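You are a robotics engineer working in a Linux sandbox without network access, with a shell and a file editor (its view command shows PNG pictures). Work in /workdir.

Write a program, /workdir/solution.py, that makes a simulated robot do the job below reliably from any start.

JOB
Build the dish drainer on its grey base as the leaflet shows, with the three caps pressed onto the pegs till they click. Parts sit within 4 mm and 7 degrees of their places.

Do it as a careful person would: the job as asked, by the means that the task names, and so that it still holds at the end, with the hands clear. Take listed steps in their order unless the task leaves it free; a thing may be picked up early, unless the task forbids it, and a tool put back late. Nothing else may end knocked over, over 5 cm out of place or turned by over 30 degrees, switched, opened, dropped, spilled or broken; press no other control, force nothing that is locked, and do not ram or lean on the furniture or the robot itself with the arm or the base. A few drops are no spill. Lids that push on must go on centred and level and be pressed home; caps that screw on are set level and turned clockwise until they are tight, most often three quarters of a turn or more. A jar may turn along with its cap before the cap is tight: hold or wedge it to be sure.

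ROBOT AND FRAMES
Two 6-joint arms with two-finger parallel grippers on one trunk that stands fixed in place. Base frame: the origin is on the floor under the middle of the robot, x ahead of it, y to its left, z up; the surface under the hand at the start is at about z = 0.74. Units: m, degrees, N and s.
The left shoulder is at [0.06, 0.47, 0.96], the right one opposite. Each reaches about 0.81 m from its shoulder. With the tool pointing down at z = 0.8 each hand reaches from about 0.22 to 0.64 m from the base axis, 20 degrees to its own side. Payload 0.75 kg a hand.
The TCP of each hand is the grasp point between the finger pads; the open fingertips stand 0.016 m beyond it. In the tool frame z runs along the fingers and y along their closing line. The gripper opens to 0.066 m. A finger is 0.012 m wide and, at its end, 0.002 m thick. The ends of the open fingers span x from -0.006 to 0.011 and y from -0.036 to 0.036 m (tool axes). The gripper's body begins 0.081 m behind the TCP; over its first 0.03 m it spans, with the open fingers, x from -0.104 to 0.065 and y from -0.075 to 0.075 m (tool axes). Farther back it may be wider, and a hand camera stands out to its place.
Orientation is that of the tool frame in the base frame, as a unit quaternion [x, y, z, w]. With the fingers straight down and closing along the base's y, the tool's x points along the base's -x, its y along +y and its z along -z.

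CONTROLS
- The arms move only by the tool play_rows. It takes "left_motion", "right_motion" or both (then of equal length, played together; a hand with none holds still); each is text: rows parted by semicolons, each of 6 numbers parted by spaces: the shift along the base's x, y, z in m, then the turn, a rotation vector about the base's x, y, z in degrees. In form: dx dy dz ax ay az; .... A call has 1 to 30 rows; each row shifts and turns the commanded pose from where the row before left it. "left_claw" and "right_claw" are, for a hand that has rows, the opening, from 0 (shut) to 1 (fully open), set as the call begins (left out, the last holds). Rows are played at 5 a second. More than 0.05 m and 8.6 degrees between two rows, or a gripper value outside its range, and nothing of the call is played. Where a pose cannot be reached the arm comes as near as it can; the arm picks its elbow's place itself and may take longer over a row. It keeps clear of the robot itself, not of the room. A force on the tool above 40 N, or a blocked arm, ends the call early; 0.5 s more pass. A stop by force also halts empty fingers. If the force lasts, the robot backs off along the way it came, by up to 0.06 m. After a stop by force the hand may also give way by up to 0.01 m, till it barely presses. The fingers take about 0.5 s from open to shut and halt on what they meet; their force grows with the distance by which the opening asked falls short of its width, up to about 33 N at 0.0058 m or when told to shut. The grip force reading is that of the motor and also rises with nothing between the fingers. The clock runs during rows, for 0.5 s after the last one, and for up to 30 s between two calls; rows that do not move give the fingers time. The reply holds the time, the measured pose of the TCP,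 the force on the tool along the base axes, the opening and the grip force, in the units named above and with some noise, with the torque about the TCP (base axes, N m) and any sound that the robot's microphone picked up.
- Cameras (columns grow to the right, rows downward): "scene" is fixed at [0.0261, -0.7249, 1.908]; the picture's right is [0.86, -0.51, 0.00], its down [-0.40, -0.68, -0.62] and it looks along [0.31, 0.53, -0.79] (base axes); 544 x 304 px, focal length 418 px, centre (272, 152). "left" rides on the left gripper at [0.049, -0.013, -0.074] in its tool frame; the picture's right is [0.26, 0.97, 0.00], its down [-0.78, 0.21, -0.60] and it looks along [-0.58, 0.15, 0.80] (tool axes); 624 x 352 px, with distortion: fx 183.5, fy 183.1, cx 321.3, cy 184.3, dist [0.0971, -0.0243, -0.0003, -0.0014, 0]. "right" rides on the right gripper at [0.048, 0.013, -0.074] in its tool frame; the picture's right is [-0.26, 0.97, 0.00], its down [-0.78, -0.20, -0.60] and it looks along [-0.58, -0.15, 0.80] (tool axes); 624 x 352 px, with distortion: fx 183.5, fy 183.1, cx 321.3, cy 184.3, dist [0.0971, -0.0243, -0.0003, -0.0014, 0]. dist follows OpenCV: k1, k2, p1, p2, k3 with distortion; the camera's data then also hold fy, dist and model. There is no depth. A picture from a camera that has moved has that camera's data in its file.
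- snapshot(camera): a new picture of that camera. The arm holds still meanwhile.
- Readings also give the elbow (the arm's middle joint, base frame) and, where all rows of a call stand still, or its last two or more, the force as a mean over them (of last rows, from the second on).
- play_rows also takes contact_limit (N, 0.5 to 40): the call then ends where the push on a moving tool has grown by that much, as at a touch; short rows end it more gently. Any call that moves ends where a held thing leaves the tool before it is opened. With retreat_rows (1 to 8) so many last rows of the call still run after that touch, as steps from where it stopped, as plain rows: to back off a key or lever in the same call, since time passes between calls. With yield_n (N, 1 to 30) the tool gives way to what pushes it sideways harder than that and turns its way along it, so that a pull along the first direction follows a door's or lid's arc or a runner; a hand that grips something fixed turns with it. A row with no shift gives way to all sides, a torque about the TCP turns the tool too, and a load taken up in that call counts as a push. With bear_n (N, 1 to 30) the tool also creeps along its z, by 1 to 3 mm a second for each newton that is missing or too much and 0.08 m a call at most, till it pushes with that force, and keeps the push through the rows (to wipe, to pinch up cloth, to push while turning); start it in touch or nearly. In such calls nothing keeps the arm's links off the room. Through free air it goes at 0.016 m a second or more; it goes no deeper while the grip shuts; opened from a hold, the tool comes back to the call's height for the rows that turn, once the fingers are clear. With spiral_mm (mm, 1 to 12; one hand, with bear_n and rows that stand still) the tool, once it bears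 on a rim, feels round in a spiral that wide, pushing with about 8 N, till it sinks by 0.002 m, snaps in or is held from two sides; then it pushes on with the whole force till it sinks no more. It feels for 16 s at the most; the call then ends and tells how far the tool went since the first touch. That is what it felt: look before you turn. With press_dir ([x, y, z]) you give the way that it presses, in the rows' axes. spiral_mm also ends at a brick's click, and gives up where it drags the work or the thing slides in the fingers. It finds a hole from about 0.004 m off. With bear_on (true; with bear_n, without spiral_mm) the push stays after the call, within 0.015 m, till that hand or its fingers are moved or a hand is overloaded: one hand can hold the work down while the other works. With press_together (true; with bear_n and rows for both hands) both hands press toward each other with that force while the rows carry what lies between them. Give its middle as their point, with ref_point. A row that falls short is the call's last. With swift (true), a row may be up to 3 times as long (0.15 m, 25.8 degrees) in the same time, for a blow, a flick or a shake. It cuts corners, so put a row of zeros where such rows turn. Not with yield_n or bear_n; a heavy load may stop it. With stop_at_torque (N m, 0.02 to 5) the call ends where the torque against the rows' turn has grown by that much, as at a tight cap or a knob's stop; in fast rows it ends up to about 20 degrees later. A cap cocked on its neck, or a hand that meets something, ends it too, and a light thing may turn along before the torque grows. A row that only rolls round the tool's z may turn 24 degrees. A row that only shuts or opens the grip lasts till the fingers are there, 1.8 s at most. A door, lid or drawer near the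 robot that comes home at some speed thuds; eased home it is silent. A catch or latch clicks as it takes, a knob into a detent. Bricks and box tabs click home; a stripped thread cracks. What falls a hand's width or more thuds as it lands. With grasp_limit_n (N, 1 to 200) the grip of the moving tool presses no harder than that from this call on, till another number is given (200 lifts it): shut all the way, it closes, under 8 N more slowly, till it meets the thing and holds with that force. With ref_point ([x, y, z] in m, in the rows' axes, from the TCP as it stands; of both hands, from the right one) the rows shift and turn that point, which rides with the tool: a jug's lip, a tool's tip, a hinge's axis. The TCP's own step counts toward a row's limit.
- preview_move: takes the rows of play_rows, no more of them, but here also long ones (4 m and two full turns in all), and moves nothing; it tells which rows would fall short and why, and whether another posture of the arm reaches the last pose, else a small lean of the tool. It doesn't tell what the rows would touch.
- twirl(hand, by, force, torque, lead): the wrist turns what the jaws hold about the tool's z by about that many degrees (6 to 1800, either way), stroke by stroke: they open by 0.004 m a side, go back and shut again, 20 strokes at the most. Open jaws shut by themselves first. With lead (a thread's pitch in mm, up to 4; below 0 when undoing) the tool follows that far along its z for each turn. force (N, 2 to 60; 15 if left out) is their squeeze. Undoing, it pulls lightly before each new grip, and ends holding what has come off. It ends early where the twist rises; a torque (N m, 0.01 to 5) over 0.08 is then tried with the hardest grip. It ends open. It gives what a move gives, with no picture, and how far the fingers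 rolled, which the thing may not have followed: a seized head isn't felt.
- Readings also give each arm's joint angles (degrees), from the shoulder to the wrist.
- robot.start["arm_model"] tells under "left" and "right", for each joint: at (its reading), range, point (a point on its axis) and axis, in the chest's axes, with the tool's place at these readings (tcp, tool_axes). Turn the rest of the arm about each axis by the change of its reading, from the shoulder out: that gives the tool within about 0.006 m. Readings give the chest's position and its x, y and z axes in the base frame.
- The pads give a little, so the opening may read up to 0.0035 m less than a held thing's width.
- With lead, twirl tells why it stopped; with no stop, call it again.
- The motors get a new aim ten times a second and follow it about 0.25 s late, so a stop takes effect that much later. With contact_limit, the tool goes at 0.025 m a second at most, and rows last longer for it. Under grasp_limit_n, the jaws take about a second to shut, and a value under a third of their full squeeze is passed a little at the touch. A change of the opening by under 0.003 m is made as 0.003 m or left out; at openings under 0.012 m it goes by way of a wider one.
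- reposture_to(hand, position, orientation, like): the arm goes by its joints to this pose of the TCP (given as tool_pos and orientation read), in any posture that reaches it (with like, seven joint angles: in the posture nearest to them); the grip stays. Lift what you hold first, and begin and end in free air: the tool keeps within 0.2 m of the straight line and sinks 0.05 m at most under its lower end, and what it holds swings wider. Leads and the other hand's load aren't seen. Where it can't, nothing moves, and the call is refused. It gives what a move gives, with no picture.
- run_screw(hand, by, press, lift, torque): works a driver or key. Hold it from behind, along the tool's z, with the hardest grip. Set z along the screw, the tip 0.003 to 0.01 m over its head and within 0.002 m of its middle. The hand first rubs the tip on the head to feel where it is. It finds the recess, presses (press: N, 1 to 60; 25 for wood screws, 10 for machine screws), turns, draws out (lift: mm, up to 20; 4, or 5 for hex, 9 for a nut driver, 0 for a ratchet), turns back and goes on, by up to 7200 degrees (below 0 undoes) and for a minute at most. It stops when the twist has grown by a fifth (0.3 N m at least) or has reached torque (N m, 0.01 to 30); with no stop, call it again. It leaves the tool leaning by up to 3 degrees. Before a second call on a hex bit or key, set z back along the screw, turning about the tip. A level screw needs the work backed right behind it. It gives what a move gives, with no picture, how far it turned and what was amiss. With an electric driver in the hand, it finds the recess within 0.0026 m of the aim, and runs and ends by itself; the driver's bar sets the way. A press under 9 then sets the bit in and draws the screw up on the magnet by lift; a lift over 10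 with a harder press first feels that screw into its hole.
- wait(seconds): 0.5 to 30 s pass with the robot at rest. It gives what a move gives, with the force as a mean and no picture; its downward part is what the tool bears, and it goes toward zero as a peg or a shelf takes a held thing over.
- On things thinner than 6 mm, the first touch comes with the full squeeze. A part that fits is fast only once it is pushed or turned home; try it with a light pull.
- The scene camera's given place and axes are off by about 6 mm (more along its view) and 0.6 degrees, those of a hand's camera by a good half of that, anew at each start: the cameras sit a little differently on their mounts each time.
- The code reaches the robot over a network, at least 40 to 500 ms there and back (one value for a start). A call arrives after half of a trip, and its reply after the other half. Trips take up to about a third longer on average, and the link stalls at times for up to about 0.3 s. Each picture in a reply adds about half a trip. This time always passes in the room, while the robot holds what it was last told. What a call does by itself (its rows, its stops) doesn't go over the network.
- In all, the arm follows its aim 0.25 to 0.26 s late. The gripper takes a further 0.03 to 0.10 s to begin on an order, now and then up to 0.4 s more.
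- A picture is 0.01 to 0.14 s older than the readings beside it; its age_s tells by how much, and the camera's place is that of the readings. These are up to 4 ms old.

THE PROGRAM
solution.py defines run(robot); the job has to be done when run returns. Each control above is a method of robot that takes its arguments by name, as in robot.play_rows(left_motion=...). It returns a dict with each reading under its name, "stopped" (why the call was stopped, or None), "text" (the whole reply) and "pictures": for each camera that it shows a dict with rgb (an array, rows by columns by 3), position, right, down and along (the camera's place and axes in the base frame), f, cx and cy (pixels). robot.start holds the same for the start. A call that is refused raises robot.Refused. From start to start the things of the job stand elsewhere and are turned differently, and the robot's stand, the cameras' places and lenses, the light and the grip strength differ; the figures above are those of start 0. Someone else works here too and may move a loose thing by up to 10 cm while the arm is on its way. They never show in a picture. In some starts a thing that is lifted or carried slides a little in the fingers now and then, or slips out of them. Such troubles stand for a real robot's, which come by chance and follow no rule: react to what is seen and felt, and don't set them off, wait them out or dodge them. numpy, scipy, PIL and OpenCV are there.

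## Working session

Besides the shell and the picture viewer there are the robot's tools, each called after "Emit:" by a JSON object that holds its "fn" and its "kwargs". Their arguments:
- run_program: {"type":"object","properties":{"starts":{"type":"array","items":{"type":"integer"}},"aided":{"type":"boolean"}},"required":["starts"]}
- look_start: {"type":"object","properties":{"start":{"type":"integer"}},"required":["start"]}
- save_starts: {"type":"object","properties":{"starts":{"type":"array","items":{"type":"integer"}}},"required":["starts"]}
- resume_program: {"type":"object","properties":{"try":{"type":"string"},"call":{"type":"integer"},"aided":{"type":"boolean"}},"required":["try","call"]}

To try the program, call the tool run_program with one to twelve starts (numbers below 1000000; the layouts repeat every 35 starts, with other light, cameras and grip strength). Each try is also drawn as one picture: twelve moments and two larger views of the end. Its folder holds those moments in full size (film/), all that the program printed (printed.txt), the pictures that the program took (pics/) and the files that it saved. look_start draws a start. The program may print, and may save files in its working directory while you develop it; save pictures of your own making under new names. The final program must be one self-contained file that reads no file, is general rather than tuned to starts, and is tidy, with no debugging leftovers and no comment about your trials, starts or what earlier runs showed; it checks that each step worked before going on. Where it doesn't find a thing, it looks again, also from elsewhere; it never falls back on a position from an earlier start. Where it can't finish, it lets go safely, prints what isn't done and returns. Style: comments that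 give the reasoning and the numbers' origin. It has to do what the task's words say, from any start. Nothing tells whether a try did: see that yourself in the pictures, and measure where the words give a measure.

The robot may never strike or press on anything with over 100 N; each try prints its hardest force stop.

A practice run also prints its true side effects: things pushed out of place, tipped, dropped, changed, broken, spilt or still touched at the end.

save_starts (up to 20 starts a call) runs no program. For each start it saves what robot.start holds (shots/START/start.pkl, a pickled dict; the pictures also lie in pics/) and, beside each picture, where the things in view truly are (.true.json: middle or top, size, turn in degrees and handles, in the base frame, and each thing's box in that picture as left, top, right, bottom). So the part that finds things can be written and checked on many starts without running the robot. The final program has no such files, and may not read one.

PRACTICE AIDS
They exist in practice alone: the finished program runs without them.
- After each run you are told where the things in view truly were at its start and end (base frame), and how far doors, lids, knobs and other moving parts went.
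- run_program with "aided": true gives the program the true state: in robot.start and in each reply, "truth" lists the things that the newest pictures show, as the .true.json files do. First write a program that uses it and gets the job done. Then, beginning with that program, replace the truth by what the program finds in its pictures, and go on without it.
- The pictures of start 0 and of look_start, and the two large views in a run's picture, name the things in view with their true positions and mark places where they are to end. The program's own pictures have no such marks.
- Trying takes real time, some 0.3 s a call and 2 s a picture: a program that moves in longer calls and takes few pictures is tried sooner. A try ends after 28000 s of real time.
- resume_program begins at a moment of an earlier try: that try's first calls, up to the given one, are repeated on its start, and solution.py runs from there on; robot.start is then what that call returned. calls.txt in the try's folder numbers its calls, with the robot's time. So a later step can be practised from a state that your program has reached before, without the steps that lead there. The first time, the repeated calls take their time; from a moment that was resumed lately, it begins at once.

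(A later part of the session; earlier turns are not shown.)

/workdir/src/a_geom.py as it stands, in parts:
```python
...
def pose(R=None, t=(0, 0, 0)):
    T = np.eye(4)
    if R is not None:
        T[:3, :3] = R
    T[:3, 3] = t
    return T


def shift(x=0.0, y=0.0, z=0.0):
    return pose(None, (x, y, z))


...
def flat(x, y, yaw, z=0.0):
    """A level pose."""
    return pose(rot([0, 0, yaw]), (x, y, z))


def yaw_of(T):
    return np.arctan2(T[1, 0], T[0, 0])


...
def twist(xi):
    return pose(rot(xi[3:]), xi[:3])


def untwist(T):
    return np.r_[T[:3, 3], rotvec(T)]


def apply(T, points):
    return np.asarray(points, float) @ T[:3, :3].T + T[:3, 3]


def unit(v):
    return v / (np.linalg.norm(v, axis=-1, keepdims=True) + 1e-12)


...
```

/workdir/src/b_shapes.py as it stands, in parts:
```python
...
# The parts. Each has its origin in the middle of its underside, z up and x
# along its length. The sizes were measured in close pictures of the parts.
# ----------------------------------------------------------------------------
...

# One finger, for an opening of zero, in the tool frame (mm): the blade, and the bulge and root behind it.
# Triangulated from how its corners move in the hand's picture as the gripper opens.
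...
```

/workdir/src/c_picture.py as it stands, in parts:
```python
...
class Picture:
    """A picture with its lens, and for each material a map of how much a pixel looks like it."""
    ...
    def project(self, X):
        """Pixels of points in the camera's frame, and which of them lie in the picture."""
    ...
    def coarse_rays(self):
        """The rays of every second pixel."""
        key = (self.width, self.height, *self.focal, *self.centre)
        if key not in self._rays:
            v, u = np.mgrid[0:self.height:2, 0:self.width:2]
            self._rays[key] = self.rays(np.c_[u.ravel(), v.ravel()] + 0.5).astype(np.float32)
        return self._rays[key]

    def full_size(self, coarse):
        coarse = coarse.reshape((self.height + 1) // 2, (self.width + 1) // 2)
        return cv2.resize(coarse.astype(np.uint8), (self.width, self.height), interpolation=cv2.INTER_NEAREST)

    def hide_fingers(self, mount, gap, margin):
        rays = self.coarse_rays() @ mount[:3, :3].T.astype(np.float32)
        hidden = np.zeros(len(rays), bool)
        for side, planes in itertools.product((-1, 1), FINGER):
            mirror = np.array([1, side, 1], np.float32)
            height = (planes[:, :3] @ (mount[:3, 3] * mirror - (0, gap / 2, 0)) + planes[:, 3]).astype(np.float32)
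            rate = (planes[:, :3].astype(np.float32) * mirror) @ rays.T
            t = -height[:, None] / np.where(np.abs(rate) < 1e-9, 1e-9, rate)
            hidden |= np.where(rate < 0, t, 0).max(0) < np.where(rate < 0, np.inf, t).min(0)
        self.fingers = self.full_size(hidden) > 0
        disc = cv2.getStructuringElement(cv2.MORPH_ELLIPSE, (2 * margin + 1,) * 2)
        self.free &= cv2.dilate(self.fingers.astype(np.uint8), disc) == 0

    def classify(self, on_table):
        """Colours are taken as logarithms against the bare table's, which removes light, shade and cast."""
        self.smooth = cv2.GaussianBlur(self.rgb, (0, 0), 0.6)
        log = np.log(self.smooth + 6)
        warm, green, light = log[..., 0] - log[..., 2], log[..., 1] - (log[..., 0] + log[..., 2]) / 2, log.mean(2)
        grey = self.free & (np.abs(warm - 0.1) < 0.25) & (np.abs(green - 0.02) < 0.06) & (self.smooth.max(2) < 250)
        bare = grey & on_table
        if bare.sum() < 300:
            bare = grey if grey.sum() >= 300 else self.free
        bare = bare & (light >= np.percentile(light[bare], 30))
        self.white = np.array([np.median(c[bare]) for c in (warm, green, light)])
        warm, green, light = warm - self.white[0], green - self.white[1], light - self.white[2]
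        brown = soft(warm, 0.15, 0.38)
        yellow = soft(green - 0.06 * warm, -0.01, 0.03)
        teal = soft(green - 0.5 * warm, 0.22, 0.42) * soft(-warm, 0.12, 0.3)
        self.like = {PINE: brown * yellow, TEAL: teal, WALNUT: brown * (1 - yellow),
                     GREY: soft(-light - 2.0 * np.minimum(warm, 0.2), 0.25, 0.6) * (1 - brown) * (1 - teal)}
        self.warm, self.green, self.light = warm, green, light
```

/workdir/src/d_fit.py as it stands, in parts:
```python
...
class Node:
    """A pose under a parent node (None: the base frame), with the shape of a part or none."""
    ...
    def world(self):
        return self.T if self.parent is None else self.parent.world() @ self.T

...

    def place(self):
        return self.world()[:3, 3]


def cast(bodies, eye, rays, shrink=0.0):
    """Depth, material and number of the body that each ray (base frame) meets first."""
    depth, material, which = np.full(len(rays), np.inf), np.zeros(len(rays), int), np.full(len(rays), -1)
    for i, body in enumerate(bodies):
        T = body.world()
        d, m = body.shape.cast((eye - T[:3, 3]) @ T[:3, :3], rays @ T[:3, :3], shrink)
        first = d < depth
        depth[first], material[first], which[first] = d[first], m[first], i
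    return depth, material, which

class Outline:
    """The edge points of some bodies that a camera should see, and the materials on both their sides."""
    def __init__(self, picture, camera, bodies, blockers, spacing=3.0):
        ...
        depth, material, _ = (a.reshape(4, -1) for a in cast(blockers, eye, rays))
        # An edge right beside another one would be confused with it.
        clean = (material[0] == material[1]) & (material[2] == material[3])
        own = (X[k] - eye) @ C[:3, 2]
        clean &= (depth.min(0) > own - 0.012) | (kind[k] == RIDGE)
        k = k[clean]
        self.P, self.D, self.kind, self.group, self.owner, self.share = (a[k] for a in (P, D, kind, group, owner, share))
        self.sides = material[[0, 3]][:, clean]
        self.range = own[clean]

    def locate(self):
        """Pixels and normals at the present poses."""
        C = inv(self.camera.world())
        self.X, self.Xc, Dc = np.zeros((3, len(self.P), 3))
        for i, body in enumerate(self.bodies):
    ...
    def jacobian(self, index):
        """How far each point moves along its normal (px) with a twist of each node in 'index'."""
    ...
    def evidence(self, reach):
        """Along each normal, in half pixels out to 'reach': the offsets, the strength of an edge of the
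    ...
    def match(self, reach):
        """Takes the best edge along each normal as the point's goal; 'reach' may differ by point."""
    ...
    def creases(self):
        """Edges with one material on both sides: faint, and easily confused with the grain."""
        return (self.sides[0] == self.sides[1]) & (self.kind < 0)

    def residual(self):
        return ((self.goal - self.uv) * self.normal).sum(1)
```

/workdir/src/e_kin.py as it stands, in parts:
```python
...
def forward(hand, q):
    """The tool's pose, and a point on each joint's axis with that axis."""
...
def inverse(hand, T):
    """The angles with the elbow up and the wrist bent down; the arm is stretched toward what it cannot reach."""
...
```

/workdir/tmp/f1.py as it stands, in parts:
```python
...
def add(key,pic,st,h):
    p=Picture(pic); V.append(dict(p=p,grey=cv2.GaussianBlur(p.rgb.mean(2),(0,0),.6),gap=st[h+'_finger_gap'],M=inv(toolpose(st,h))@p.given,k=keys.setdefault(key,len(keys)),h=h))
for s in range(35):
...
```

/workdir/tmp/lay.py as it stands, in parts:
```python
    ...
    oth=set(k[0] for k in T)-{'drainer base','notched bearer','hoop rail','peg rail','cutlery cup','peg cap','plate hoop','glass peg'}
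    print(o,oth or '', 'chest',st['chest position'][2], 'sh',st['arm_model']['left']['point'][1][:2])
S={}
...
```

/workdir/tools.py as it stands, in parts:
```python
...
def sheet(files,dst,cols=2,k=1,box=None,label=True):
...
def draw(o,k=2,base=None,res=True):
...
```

View /workdir/tmp/a.png

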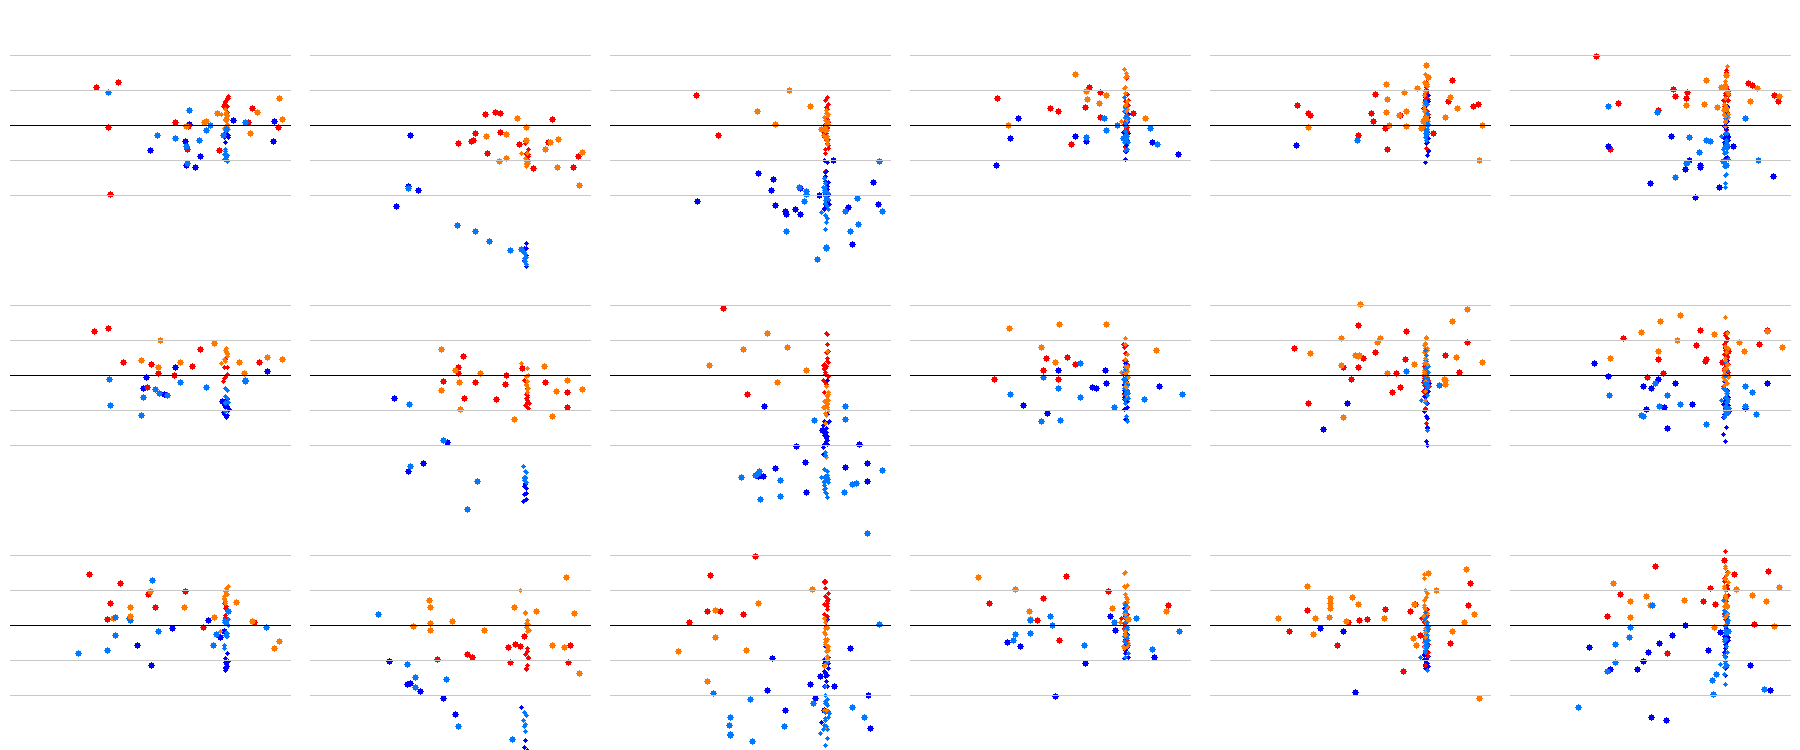

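```bash
cd /workdir; df -h . | tail -1; python - <<'E'
s=open('src/b_shapes.py').read()
a=s.index('# One finger, for an opening')
s=s[:a]+'''

def hull(points):
    """The planes of a convex solid whose corners are given in mm."""
    return np.unique(ConvexHull(np.array(points) * MM).equations.round(6), axis=0)


# The finger on the tool's +y side at an opening of zero: the blade, and the bulge and root behind it.
# Triangulated from how its edges move in the hand's picture as the gripper opens.
FINGER = [hull([(8.3, 0, 16.4), (-1.5, 0, 16.4), (8.3, 2, 16.4), (-1.5, 2, 16.4), (19, 5, -37), (19, 25, -37),
                (-27.5, 7, -58), (-27.5, 29, -58), (17, 7, -58), (17, 29, -58)]),
          hull([(x, y, z) for y in (6, 27) for x, z in ((19, -37), (24, -42), (26, -48), (25, -54), (21, -59), (16, -85),
                                                        (-27.5, -85), (-27.5, -58))])]
# The three straight edges near its tip that show against the background, with the finger on their left.
FINGER_EDGES = np.array([[(8.26, 0.09, 16.39), (-1.45, -0.04, 16.22)], [(15.64, 17.55, -20), (8.26, 2.04, 16.39)],
                         [(-1.45, -0.04, 16.22), (-16.09, 3.99, -25)]]) * MM
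# The gripper's body as the task gives it, drawn on to the wrist, and the camera.
PALM = [hull(list(itertools.product((-104, 65), (-75, 75), (-81, -135))) + list(itertools.product((-35, 35), (-35, 35), (-230,)))),
        hull(list(itertools.product((36, 66), (-28, 28), (-64, -95))))]
'''
open('src/b_shapes.py','w').write(s)
s=open('src/c_picture.py').read()
a=s.index('    def hide_fingers'); b=s.index('    def classify')
s=s[:a]+'''    def hide(self, solids, margin):
        """Marks what convex solids cover. Each is given by its planes and the camera's pose in its frame."""
        rays = self.coarse_rays()
        hidden = np.zeros(len(rays), bool)
        for planes, camera in solids:
            height = (planes[:, :3] @ camera[:3, 3] + planes[:, 3]).astype(np.float32)
            rate = (planes[:, :3] @ camera[:3, :3]).astype(np.float32) @ rays.T
            t = -height[:, None] / np.where(np.abs(rate) < 1e-9, 1e-9, rate)
            hidden |= np.where(rate < 0, t, 0).max(0) < np.where(rate < 0, np.inf, t).min(0)
        disc = cv2.getStructuringElement(cv2.MORPH_ELLIPSE, (2 * margin + 1,) * 2)
        self.free &= cv2.dilate(self.full_size(hidden), disc) == 0

'''+s[b:]
open('src/c_picture.py','w').write(s)
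s=open('src/d_fit.py').read()
s=s.replace('''    def place(self):
        return self.world()[:3, 3]
''','''    def place(self):
        return self.world()[:3, 3]

    def moved(self, value, change):
        return value @ twist(change)


class Angles(Node):
    """Six numbers in the place of a pose."""

    def moved(self, value, change):
        return value + change
''')
s=s.replace('''        self.range = own[clean]
''','''        self.range = own[clean]
        # The points of one edge share its error of some 0.15 px, against 0.4 px of their own,
        # so a long edge counts for no more than seven points.
        _, edge = np.unique(self.owner * 1000 + self.group, return_inverse=True)
        self.weight = self.share / (1 + np.bincount(edge, self.share)[edge] / 7)
''')
open('src/d_fit.py','w').write(s)
E
cat > src/f_world.py <<'E'


# ----------------------------------------------------------------------------
# What is known: the poses of the parts and the errors of both arms, with one
# covariance over all of them (an iterated Kalman filter on the edges seen).
# ----------------------------------------------------------------------------
TABLE_Z = 0.74


def sigma(x, y, z, rx, ry, rz):
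    """Six standard deviations, given in mm and degrees."""
    return np.array([x * MM, y * MM, z * MM, rx * DEG, ry * DEG, rz * DEG])


def level(xy, yaw):
    """The uncertainty of a thing that is known to stand flat."""
    return sigma(xy, xy, 0.15, 0.05, 0.05, yaw)


def adjoint(T):
    """Takes a twist in the frame T to the frame of T's parent."""
    R, (x, y, z) = T[:3, :3], T[:3, 3]
    return np.block([[R, np.array([[0, -z, y], [z, 0, -x], [-y, x, 0]]) @ R], [np.zeros((3, 3)), R]])


def finger_solids(gap, camera):
    """Both fingers, for Picture.hide; 'camera' is given in their tool's frame."""
    return [(planes, shift(0, -gap / 2) @ np.diag([1, side, 1, 1]) @ camera) for side in (1, -1) for planes in FINGER]


class Hand:
    """Where a hand truly is. The task puts it some millimetres and degrees off its readings; an offset for
    each joint and for the arm's base explains that to 0.5 mm and 0.08 degrees, and 'slack' holds the rest."""
    SLACK = sigma(0.5, 0.5, 0.5, 0.08, 0.08, 0.08)

    def __init__(self, world, name, start):
        self.world, self.name = world, name
        model = start["arm_model"][name]
        read = pose(Rotation.from_matrix(np.array(model["tool_axes"]).T).as_matrix(),
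                    np.add(model["tcp"], start["chest position"]))
        self.given_mount = inv(read) @ Picture(start["pictures"][name]).given
        self.tool = Node(name + " tool", read)
        self.base = world.add(Node(name + " base", shift(*SHOULDER[name])), sigma(4, 4, 3, 0.3, 0.3, 0.3))
        self.offsets = world.add(Angles(name + " offsets", np.zeros(6)), np.array([1.3, 0.7, 0.8, 3, 1.5, 1.5]) * DEG)
        self.slack = world.add(Node(name + " slack", np.eye(4)), self.SLACK)
        self.camera = world.add(Node(name + " camera", self.given_mount, self.tool), sigma(2, 2, 3.5, 0.25, 0.25, 0.25))
        self.q, self.gap = inverse(name, read), start[name + "_finger_gap"]
        self.last_seen = read

    def tool_at(self, q):
        return self.base.T @ shift(*-SHOULDER[self.name]) @ forward(self.name, q + self.offsets.T)[0] @ self.slack.T

    def nominal(self, T):
        """The true pose T as an arm without errors in base and slack would have to take it."""
        return shift(*SHOULDER[self.name]) @ inv(self.base.T) @ T @ inv(self.slack.T)

    def angles_for(self, T):
        return inverse(self.name, self.nominal(T)) - self.offsets.T

    def sensitivity(self, q):
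        """The tool's own twist for a change of the base, of the offsets and of the slack."""
        true_q = q + self.offsets.T
        R = forward(self.name, true_q)[0][:3, :3]
        return {self.base: adjoint(inv(self.tool.T) @ self.base.T),
                self.offsets: np.kron(np.eye(2), R.T) @ jacobian(self.name, true_q), self.slack: np.eye(6)}

    def forget_slack(self):
        """The slack holds for one neighbourhood: it fades over 0.15 m or 40 degrees."""
        way = untwist(inv(self.last_seen) @ self.tool.T)
        keep = np.exp(-np.linalg.norm(way[:3]) / 0.15 - np.linalg.norm(way[3:]) / (40 * DEG) - 0.03)
        self.slack.T = twist(keep * untwist(self.slack.T))
        self.world.loosen(self.slack, self.SLACK * np.sqrt(1 - keep ** 2), keep)
        self.last_seen = self.tool.T


class World:
    def __init__(self):
        self.index, self.P, self.hands, self.bodies = {}, np.zeros((0, 0)), {}, []

    def add(self, node, spread):
        self.index[node] = len(self.index)
        self.P = np.pad(self.P, (0, 6))
        self.loosen(node, spread)
        return node

    def add_body(self, name, kind, T, spread):
        self.bodies.append(self.add(Node(name, T, None, kind), spread))
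        return self.bodies[-1]

    def block(self, node):
        return slice(6 * self.index[node], 6 * self.index[node] + 6)

    def loosen(self, node, spread, keep=1.0, axes=None):
        """Adds uncertainty, along the node's own axes or those of the frame 'axes' (given in the node's frame)."""
        b = self.block(node)
        self.P[b] *= keep
        self.P[:, b] *= keep
        A = np.eye(6) if axes is None else adjoint(axes)
        self.P[b, b] += A @ np.diag(np.square(spread)) @ A.T

    def put(self, node, T, spread, parent=None, axes=None):
        """Starts the node afresh at T under 'parent'."""
        node.T, node.parent = T, parent
        self.loosen(node, spread, 0.0, axes)

    def spread(self, node):
        return np.sqrt(np.diag(self.P)[self.block(node)])

    def save(self):
        return {node: (node.T, node.parent) for node in self.index}, self.P.copy()

    def restore(self, saved):
        for node, (T, parent) in saved[0].items():
            node.T, node.parent = T, parent
        self.P[:len(saved[1]), :len(saved[1])] = saved[1]
        self.pose_hands()

    def shift_from(self, saved, x):
        for node, i in self.index.items():
            node.T = node.moved(saved[0][node][0], x[6 * i:6 * i + 6])

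    def pose_hands(self, picture=None):
        """Sets the hands as they stood for that picture, or as they stand now."""
        for name, hand in self.hands.items():
            hand.tool.T = hand.tool_at(hand.q if picture is None else picture.angles[name])

    def take(self, hand, data):
        """Makes a picture ready for use."""
        picture = Picture(data)
        hand.q = inverse(hand.name, picture.given @ inv(hand.given_mount))
        picture.hand, picture.gap = hand, hand.gap
        picture.angles = {name: h.q.copy() for name, h in self.hands.items()}
        self.pose_hands()
        hand.forget_slack()
        self.pose_hands()
        self.prepare(picture)
        return picture

    def prepare(self, picture):
        hand = picture.hand
        C = hand.camera.world()
        picture.free[:] = True
        picture.hide(finger_solids(picture.gap, hand.camera.T), 4 + int(2.5 * self.spread(hand.camera)[:2].max() / MM))
        for other in self.hands.values():
            seen_from = inv(other.tool.T) @ C
            if other is not hand and np.linalg.norm(seen_from[:3, 3]) < 0.55:
                picture.hide(finger_solids(other.gap, seen_from) + [(planes, seen_from) for planes in PALM], 4)
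        rays = picture.coarse_rays() @ C[:3, :3].T
        x, y, _ = (C[:3, 3] + rays * ((TABLE_Z - C[2, 3]) / np.minimum(rays[:, 2:], -1e-3))).T
        picture.classify(picture.full_size((np.abs(x - 0.52) < 0.24) & (np.abs(y) < 0.6)) > 0)

    def rows(self, outline):
        """How far each edge point moves along its normal with each of the unknowns."""
        hands = list(self.hands.values())
        columns = {**self.index, **{hand.tool: len(self.index) + i for i, hand in enumerate(hands)}}
        J = outline.jacobian(columns)
        for hand in hands:
            of_tool = J[:, 6 * columns[hand.tool]:6 * columns[hand.tool] + 6]
            if of_tool.any():
                for node, M in hand.sensitivity(outline.picture.angles[hand.name]).items():
                    J[:, self.block(node)] += of_tool @ M
        return J[:, :len(self.P)]

    def outline(self, picture, bodies):
        self.pose_hands(picture)
        outline = Outline(picture, picture.hand.camera, bodies, self.bodies)
        outline.locate()
        return outline

    def blur(self, J, P=None):
        """How unsure each point's place is, in pixels."""
        return np.sqrt(np.maximum(((J @ (self.P if P is None else P)) * J).sum(1), 0))

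    def scan(self, pictures, bodies):
        """Where the expectation is too vague for the nearest edge to be the right one: tries many poses
        within it against all edges near by, and draws the next ones round the best."""
        views = []
        for picture in pictures:
            o = self.outline(picture, bodies)
            if len(o.P) > 5:
                J = self.rows(o)
                s, score, _ = o.evidence(np.clip(3 * self.blur(J).max(), 3, 45))
                views.append((J, s[0], score * (o.weight * ~o.creases())[:, None]))
        if not views:
            return np.zeros(len(self.P))
        values, vectors = np.linalg.eigh(self.P)
        root = vectors * np.sqrt(np.maximum(values, 0))
        _, reach, ways = np.linalg.svd(np.vstack([v[0] for v in views]) @ root, full_matrices=False)
        basis = root @ ways[:8].T
        scale = reach[0] / np.sqrt(sum(len(v[0]) for v in views))
        random, mean, spread = np.random.default_rng(0), np.zeros(basis.shape[1]), np.eye(basis.shape[1])
        for width in np.geomspace(max(scale / 4, 0.7), 0.7, 5):
            z = random.multivariate_normal(mean, spread, 1200)
            z[0] = mean
            total = -0.15 * (z ** 2).sum(1)
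            for J, first, score in views:
                wide = ndimage.gaussian_filter1d(ndimage.maximum_filter1d(score, int(2 * width) | 1, axis=1), width, axis=1)
                at = np.rint(2 * (z @ (J @ basis).T - first)).astype(int)
                total += np.pad(wide, ((0, 0), (1, 1)))[np.arange(len(J)), np.clip(at + 1, 0, wide.shape[1] + 1)].sum(1)
            best = z[np.argsort(-total)[:40]]
            mean = best[0]
            spread = (best - mean).T @ (best - mean) / len(best) + 1e-6 * np.eye(len(mean))
        return basis @ mean

    def fit(self, pictures, bodies, scan=False):
        """Takes the bodies' edges in. Returns for each body how much of it shows, and which share of that fits."""
        saved, eye = self.save(), np.eye(len(self.P))
        x = self.scan(pictures, bodies) if scan else np.zeros(len(eye))
        self.shift_from(saved, x)
        H, outlines, widest = np.zeros_like(eye), [], 6.0 if scan else 14.0
        for narrowing in range(6):
            outlines = [o for o in (self.outline(p, bodies) for p in pictures) if len(o.P) > 2]
            for o in outlines:
                self.pose_hands(o.picture)
                o.reach = np.clip(3 * self.blur(self.rows(o)) + 1.5, 2, max(widest, 2))
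                o.match(o.reach)
            for iteration in range(3):
                H, g = np.zeros_like(eye), np.zeros(len(eye))
                for o in outlines:
                    self.pose_hands(o.picture)
                    o.locate()
                    J, e, c = self.rows(o), o.residual(), np.maximum(o.reach / (2 + 1.5 * iteration), 0.45)
                    w = o.strength * o.weight / (c * (1 + (e / c) ** 2)) ** 2 * np.where(o.creases(), 0.15 * (o.reach < 3), 1)
                    H += J.T @ (J * w[:, None])
                    g += J.T @ (w * e)
                x = np.linalg.solve(eye + self.P @ H, self.P @ (g + H @ x))
                self.shift_from(saved, x)
            widest = 0.55 * max((np.percentile(o.reach, 90) for o in outlines), default=0)
            if widest < 1.2 and narrowing:
                break
        self.P = np.linalg.solve(eye + self.P @ H, self.P)
        self.P = (self.P + self.P.T) / 2
        shown, fitting = np.zeros((2, len(bodies)))
        for o in outlines:
            self.pose_hands(o.picture)
            o.locate()
            weight = o.weight * ~o.creases()
            shown += np.bincount(o.owner, weight, len(bodies))
            fitting += np.bincount(o.owner, weight * (np.abs(o.residual()) < 0.9) * (o.strength > 0.12), len(bodies))
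        self.outlines = outlines
        self.pose_hands()
        return {body: (n, k / max(n, 1e-6)) for body, n, k in zip(bodies, shown, fitting)}

    def fit_mount(self, hand, pictures):
        """Finds the camera's place on the hand from the open fingers. In the mean of several pictures
        they stay sharp while the background blurs."""
        grey = cv2.GaussianBlur(np.mean([p.rgb.mean(2) for p in pictures], 0), (0, 0), 0.6)
        lens, edges = pictures[0], np.repeat(FINGER_EDGES, (4, 14, 14), 0)
        along = np.r_[np.linspace(0.2, 0.8, 4), np.linspace(0.08, 0.92, 14), np.linspace(0.08, 0.92, 14)][:, None]
        points = edges[:, 0] + along * (edges[:, 1] - edges[:, 0]) + (0, lens.gap / 2, 0)
        points, ahead = (np.vstack([p, p * (1, -1, 1)]) for p in (points, points + 0.001 * (edges[:, 1] - edges[:, 0])))
        side = np.repeat([1, -1], len(edges))[:, None]
        b, saved = self.block(hand.camera), self.save()

        def pixels(x, which=points):
            return lens.project(apply(inv(saved[0][hand.camera][0] @ twist(x)), which))[0]

        x, H, eye = np.zeros(len(self.P)), np.zeros_like(self.P), np.eye(len(self.P))
        for reach in (20, 14, 10, 7, 5, 3, 2, 2):
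            uv = pixels(x[b])
            normal = unit(pixels(x[b], ahead) - uv)[:, ::-1] * (-1, 1) * side
            s = np.arange(-2 * reach - 2, 2 * reach + 3) / 2
            xy = (uv[:, None] + s[:, None] * normal[:, None]).astype(np.float32)
            profile = cv2.remap(grey, xy[..., 0], xy[..., 1], cv2.INTER_LINEAR)
            rise, s = np.maximum(profile[:, :-2] - profile[:, 2:], 0), s[1:-1]
            best = np.argmax((rise * np.exp(-0.5 * (s / reach) ** 2))[:, 1:-1], 1) + 1
            lo, top, hi = (rise[np.arange(len(best)), best + i] for i in (-1, 0, 1))
            goal = uv + (s[best] + np.clip(0.25 * (lo - hi) / np.minimum(lo - 2 * top + hi, -1e-6), -0.5, 0.5))[:, None] * normal
            J = np.stack([((pixels(x[b] + 1e-6 * d) - uv) * normal).sum(1) * 1e6 for d in np.eye(6)], 1)
            for iteration in range(3):
                e, c = ((goal - pixels(x[b])) * normal).sum(1), max(0.5, reach / (2 + 1.5 * iteration))
                w = 0.2 * top / (top + 8) / (c * (1 + (e / c) ** 2)) ** 2
                H[b, b], g = J.T @ (J * w[:, None]), np.zeros(len(x))
                g[b] = J.T @ (w * e)
                x = np.linalg.solve(eye + self.P @ H, self.P @ (g + H @ x))
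        share = np.mean(np.abs(e) < 0.8)
        if share > 0.7:
            self.shift_from(saved, x)
            self.P = np.linalg.solve(eye + self.P @ H, self.P)
            self.pose_hands()
        return share
E
cat > tmp/base.py <<'E'
import sys,glob,os; sys.path.insert(0,'/workdir'); os.chdir('/workdir')
for f in sorted(glob.glob('/workdir/src/[a-y]_*.py')): exec(compile(open(f).read(),f,'exec'))
from tools import *
import time
np.set_printoptions(suppress=True,linewidth=200,precision=2)
U=np.r_[[1000]*3,[1/DEG]*3]
KIND={'drainer base':'tray','notched bearer':'bearer','plate hoop':'hoop','glass peg':'peg','cutlery cup':'cup','peg cap':'cap','hoop holder':'holder'}
def toolpose(st,h): return pose(Rotation.from_quat(st[h+'_orientation']).as_matrix(),st[h+'_tool_pos'])
def truth_bodies(things):
    return [Node(k,flat(*t['centre'][:2],(t['yaw']+(90 if k in('bearer','hoop') else 0))*DEG,t['foot_top_z'][0]),kind=k) for t in things for k in [KIND.get(t['name'],t['name'])]]
def scene(s):
    T={}
    for c in ('scene','left','right'):
        for t in json.load(open(f'shots/{s%35}/pics/000_{c}.true.json'))['things']: T[(t['name'],tuple(t['centre']))]=t
    B=[b for b in truth_bodies(T.values()) if b.kind!='holder']
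    hp=np.mean([b.place() for b in B if b.kind=='hoop'],0); y=yaw_of([b for b in B if b.kind=='hoop'][0].T)-90*DEG
    B.append(Node('holder',flat(hp[0],hp[1],y,.74)@shift(0,-.028,0),kind='holder'))
    return B
E
cat > tmp/w1.py <<'E'
exec(open('/workdir/tmp/base.py').read())
ims=[]
for s in (0,4,9):
    st=pickle.load(open(f'shots/{s}/start.pkl','rb')); L=pickle.load(open(f'runs/007_start{s}/log.pkl','rb'))
    w=World(); w.hands={h:Hand(w,h,st) for h in HANDS}
    B=[w.add_body(b.kind,b.kind,b.T,level(1,.5) if b.kind not in('hoop','peg') else sigma(.7,.7,.5,1.5,1.5,1)) for b in scene(s)]
    for h in HANDS:
        for o in HANDS: w.hands[o].q=inverse(o,pose(np.diag([-1.,1,-1]),(.3,.35*(1 if o=='left' else -1),1.03)))
        D=[l[1]['pictures'][h] for l in L if l[0]=='snap' and h in l[1]['pictures']][-24:]; hand=w.hands[h]
        print(s,h,'mount',w.fit_mount(hand,[w.take(hand,d) for d in D[:4]]),untwist(inv(hand.given_mount)@hand.camera.T)*U,w.spread(hand.camera)*U)
        for n,d in enumerate(D[:12]):
            t=time.time(); p=w.take(hand,d); t1=time.time()-t; T0=hand.camera.world()
            r=w.fit([p],[b for b in B if n>2 or b.kind in('tray','holder','hoop rail','peg rail','bearer')],scan=n<3)
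            print('  ',n,'%.2f %.2f'%(t1,time.time()-t),untwist(inv(T0)@hand.camera.world())*U,' '.join('%s%d/%.2f'%(b.kind[:2],k,g) for b,(k,g) in r.items() if k>25))
            if n==11 and s<9:
                im=draw(w.outlines[0],1.5); im[cv2.resize(cv2.morphologyEx(p.free.astype(np.uint8),cv2.MORPH_GRADIENT,np.ones((2,2))),im.shape[1::-1])>0]=(0,255,255); ims.append(im)
        print('   off',hand.offsets.T/DEG)
sheet(ims,'tmp/a.png',2)
E
export OMP_NUM_THREADS=1; python tmp/w1.py
```

```text
/dev/vda        252G  2.0G   80G   3% /
0 left mount 0.171875 [0. 0. 0. 0. 0. 0.] [2.   2.   3.5  0.25 0.25 0.25]
   0 0.02 0.27 [-1.41  1.16 -1.01  0.86  0.88 -4.85] be45/0.84 be30/0.89 ho39/0.94 ho40/0.90 pe27/1.00
   1 0.02 0.21 [ 0.49  0.47 -2.09  0.06 -0.12 -0.07] tr35/0.99 ho55/0.90 ho59/0.88 pe30/0.81
   2 0.02 0.20 [ 1.73  1.05  0.56 -0.05 -0.12 -0.23] tr26/0.56 be32/0.82 ho30/0.80 ho44/0.87 pe56/0.91
   3 0.02 0.15 [-0.27  0.99  0.6  -0.08 -0.01  0.13] tr28/0.99 ho44/0.92 ho37/0.94 pe36/0.93
   4 0.02 0.13 [-0.04  0.02 -0.1   0.1  -0.07  0.08] tr27/1.00 be37/0.87 pe42/0.86
   5 0.02 0.13 [ 0.21 -0.66 -0.43 -0.05 -0.06 -0.06] be26/0.90 ho49/0.96 ho43/0.74 pe41/0.87
   6 0.03 0.12 [ 0.41 -0.09  0.23 -0.07 -0.03  0.  ] tr38/0.83 ho40/0.91
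   7 0.02 0.11 [-0.46 -0.02 -0.   -0.05  0.05 -0.03] tr32/0.79 ho56/0.89 ho55/0.80 pe44/0.86
   8 0.03 0.21 [ 0.3  -0.06 -0.74  0.01 -0.02  0.03] tr46/0.74 be32/0.90 be25/0.85 ho30/0.94 pe39/0.92 ho65/0.67 ho37/0.65
   9 0.02 0.11 [-0.09  0.3   0.28 -0.08  0.06 -0.08] tr31/0.82 ho40/0.85 ho48/0.94 pe51/0.91
   10 0.03 0.10 [ 0.4   0.06 -0.32  0.03 -0.06 -0.02] tr34/0.83 ho48/0.95 ho41/0.66 pe40/0.92
   11 0.02 0.09 [-0.02 -0.14 -0.01 -0.03  0.   -0.01] ho38/0.97 ho42/0.92 pe48/0.88
   off [ 0.87  0.19  0.13 -2.95  1.44 -1.53]
0 right mount 0.34375 [0. 0. 0. 0. 0. 0.] [2.   2.   3.5  0.25 0.25 0.25]
   0 0.03 0.14 [-3.48  0.23 -4.31  1.46  0.95  2.02] tr27/0.97 ho26/0.98
   1 0.02 0.12 [-1.52 -1.   -0.9  -0.04  0.09  0.05] tr28/0.76
   2 0.03 0.12 [-0.49 -0.45 -0.55  0.15  0.02 -0.16] tr29/0.80
   3 0.02 0.24 [-0.67 -0.22 -0.37 -0.    0.07  0.03] ho45/0.75 ho46/0.66 ho44/0.56
   4 0.03 0.20 [ 0.07  0.45  0.48 -0.    0.02  0.02] tr34/0.99 ho26/0.83 ho28/0.68 ho27/0.99
   5 0.02 0.22 [-0.02 -0.19 -0.05 -0.04  0.1  -0.01] tr31/0.73 ho27/0.53 ho48/0.75 ho53/0.69 ho60/0.65 ho38/0.91
   6 0.02 0.15 [ 0.35 -0.36 -0.06 -0.01  0.16  0.05] tr33/0.91 ho36/0.66 ho43/0.69 ho42/0.76 ho27/0.86
   7 0.02 0.15 [-0.24  0.21  0.51 -0.01  0.01 -0.05] tr32/0.69 ho34/0.78 ho40/0.80
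   8 0.03 0.11 [ 0.35 -0.09 -1.15 -0.01  0.01 -0.04] tr39/0.92 ho25/0.93
   9 0.03 0.10 [ 0.37 -0.39 -0.71 -0.06  0.05 -0.09] ho33/0.77 ho32/0.83 ho31/0.81 ho33/0.91
   10 0.02 0.15 [-0.09 -0.45  0.25  0.05  0.05  0.03] ho40/0.77 ho37/0.75 ho35/0.69 ho46/0.66 ho42/0.78
   11 0.03 0.16 [ 0.02 -0.01 -0.32  0.01  0.04 -0.07] tr28/0.91 ho46/0.84 ho45/0.82 ho35/0.77
   off [-0.55  0.13  0.24  2.27  1.06 -0.3 ]
4 left mount 0.15625 [0. 0. 0. 0. 0. 0.] [2.   2.   3.5  0.25 0.25 0.25]
   0 0.03 0.27 [ 5.91 -8.7  -2.76 -3.68 -4.33  2.24] be26/0.92 ho56/0.96 ho40/0.95 pe41/0.76
   1 0.02 0.13 [ 9.04 -1.96 -1.95 -0.04  0.5   0.44] tr44/0.95 ho31/0.93
   2 0.02 0.23 [-0.23  0.36 -0.66 -0.18  0.13  0.16] tr31/0.90 ho41/0.77 ho56/0.76 pe38/0.84
   3 0.02 0.15 [ 0.4  -0.59 -0.14  0.04 -0.07  0.02] tr38/1.00 ho27/0.99 ho36/0.85
   4 0.02 0.10 [ 0.39 -0.26 -0.5  -0.01 -0.05 -0.06] be37/0.87 ho32/0.91 pe45/0.77
   5 0.03 0.18 [ 0.47  0.2   0.17 -0.05 -0.07  0.03] tr42/0.87 be35/0.85 be28/0.87 ho34/0.82 pe41/0.67
   6 0.03 0.16 [ 0.46 -0.07  0.02 -0.04  0.03 -0.03] tr37/0.81 ho35/0.85 ho36/0.90 pe38/0.70 ho35/0.73
   7 0.03 0.17 [ 0.36  0.12  0.04 -0.03 -0.12  0.04] tr40/0.91 be36/0.94 be28/0.83 ho48/0.90 ho34/0.71 pe28/0.79
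   8 0.02 0.12 [-0.1   0.1  -0.21  0.03 -0.05  0.  ] tr36/0.85 ho27/1.00 ho30/0.99
   9 0.02 0.16 [-0.13  0.36  0.19 -0.02  0.01  0.01] be51/0.91 be41/0.89 ho36/0.86 pe38/0.77
   10 0.03 0.15 [ 0.21 -0.14  0.19  0.    0.01 -0.04] tr42/0.88 ho33/0.95
   11 0.02 0.14 [0.26 0.07 0.01 0.02 0.04 0.07] tr33/1.00 ho47/0.77
   off [-1.25  0.28 -0.05  4.04 -0.64  2.13]
4 right mount 0.109375 [0. 0. 0. 0. 0. 0.] [2.   2.   3.5  0.25 0.25 0.25]
   0 0.02 0.13 [-0.73 -1.74 -3.49 -0.45 -0.27 -1.73] ho27/0.87
   1 0.03 0.13 [-4.12 -1.66  0.04 -0.05  0.22  0.08] tr38/0.99 ho27/0.68
   2 0.02 0.12 [ 0.59 -0.34  0.24  0.14  0.03 -0.02] tr35/0.83
   3 0.02 0.20 [-0.16 -1.09 -0.47 -0.09  0.03 -0.1 ] tr26/0.66 ho36/0.72 ho35/0.85 ho44/0.76
   4 0.02 0.17 [-0.15 -0.31 -0.49 -0.02 -0.07 -0.09] tr39/0.71 ho44/0.69 ho39/0.64
   5 0.02 0.13 [-0.22 -0.   -0.01 -0.06  0.03  0.  ] tr36/0.84 ho25/0.65
   6 0.02 0.16 [ 0.34 -0.16  0.11  0.05 -0.02  0.01] tr38/0.76 ho26/0.43 ho58/0.71 ho58/0.60
   7 0.02 0.15 [ 0.17  0.35 -0.01  0.03 -0.    0.01] tr38/0.75 ho43/0.70 ho38/0.69 ho50/0.69
   8 0.03 0.13 [-0.09  0.31  0.17 -0.03 -0.01  0.03] tr47/0.86 ho61/0.74 ho25/0.82
   9 0.02 0.15 [ 0.05  0.04  0.3  -0.04 -0.02  0.01] tr36/0.68 ho27/0.49 ho30/0.62 ho33/0.62 ho26/1.00
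   10 0.03 0.19 [ 0.22  0.3   0.11  0.01 -0.   -0.01] tr45/0.90 ho28/0.87 ho49/0.76 ho50/0.65 ho50/0.76 ho42/0.74
   11 0.02 0.14 [-0.16  0.08  0.24  0.04  0.03  0.  ] tr26/0.89 be28/0.91 ho29/0.67 ho25/0.65 ho42/0.84 ho25/0.81
   off [ 0.46 -0.12  0.04 -1.5  -0.16 -0.3 ]
9 left mount 0.296875 [0. 0. 0. 0. 0. 0.] [2.   2.   3.5  0.25 0.25 0.25]
   0 0.03 0.14 [-1.18 -0.54 -6.15 -2.85  0.44  0.81] tr43/0.98
   1 0.02 0.20 [-2.21 -0.86 -0.57 -0.03  0.09  0.16] tr30/1.00 ho57/0.76 ho58/0.92
   2 0.02 0.21 [-0.28  0.82 -0.53  0.12  0.07 -0.07] tr36/0.85 be66/0.99 be28/0.75 ho30/0.80 ho27/0.85 pe34/0.93
   3 0.03 0.23 [ 0.08 -0.28  0.53  0.09 -0.11 -0.06] tr30/0.80 ho40/0.98 ho43/0.85 pe42/0.83
   4 0.03 0.17 [ 0.1  -1.33 -0.54 -0.13 -0.04  0.14] tr38/0.66 ho36/0.92 ho41/0.93 pe42/0.87
   5 0.03 0.14 [ 0.21 -0.06  0.37 -0.06  0.06  0.05] tr25/0.85 be37/0.99 be34/0.95 ho28/1.00 ho34/0.93 pe35/0.89
   6 0.02 0.14 [-0.13 -0.21  0.09 -0.04  0.01  0.  ] tr41/0.97 ho42/1.00
   7 0.02 0.17 [ 0.16  0.15  0.02  0.01  0.03 -0.01] tr30/0.82 be40/1.00 ho39/0.71 ho57/0.91 pe47/0.77
   8 0.02 0.15 [-0.28 -0.01  0.19  0.01 -0.01  0.04] tr38/1.00 ho39/1.00 ho34/0.91
   9 0.02 0.08 [ 0.28 -0.03 -0.14  0.01  0.05 -0.  ] be34/0.92 be25/0.96 pe37/0.86
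   10 0.03 0.20 [ 0.22  0.    0.16  0.01 -0.04 -0.03] tr46/0.86 be43/0.92 be35/0.92 ho42/0.96 ho43/0.88 pe42/0.92
   11 0.03 0.18 [-0.02 -0.26  0.17 -0.01 -0.02  0.  ] tr33/0.84 ho42/0.90 ho39/0.84 pe34/0.87 ho34/0.80
   off [ 0.88 -0.   -0.1  -2.85 -0.46  0.93]
9 right mount 0.125 [0. 0. 0. 0. 0. 0.] [2.   2.   3.5  0.25 0.25 0.25]
   0 0.02 0.13 [ 2.07 -3.19 -2.77 -0.8   0.35  3.61] ho25/0.96
   1 0.03 0.19 [ 1.26 -3.08  0.19 -0.8   0.2   0.41] tr44/0.88 ho25/0.97 pe25/0.90
   2 0.03 0.14 [-0.8  -0.48 -0.26  0.01  0.16  0.22] tr44/0.97
   3 0.02 0.23 [-0.03 -0.17  0.49  0.04  0.03 -0.05] tr35/0.81 ho45/0.86 ho45/0.78 ho52/0.69 ho39/0.53
   4 0.02 0.14 [-0.06 -0.11 -0.15 -0.02  0.04 -0.07] tr29/0.78
   5 0.02 0.21 [-0.48 -0.21 -0.29 -0.02  0.03  0.01] tr31/0.77 ho34/0.79 ho29/0.68 ho47/0.80
   6 0.02 0.14 [-0.26  0.22  0.17 -0.01  0.04  0.02] tr35/1.00
   7 0.02 0.17 [-0.18 -0.36  0.31 -0.    0.03 -0.01] tr39/0.79 ho46/0.83 ho48/0.76 ho51/0.71
   8 0.02 0.16 [ 0.08  0.02 -0.12 -0.05 -0.    0.03] tr33/0.90 ho35/0.63 ho35/0.78 ho50/0.65 ho30/0.74
   9 0.03 0.16 [-0.14 -0.24 -0.47  0.    0.02  0.02] tr46/0.81 ho54/0.84 ho60/0.76 ho37/0.78
   10 0.02 0.11 [-0.06  0.04  0.38 -0.04  0.   -0.03] tr29/0.77
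   11 0.03 0.20 [-0.08  0.03  0.05  0.02 -0.01  0.05] tr44/0.89 ho28/0.88 ho27/0.82 ho38/0.76 ho41/0.79
   off [-0.48 -0.14  0.37  1.75 -1.28  1.33]
```

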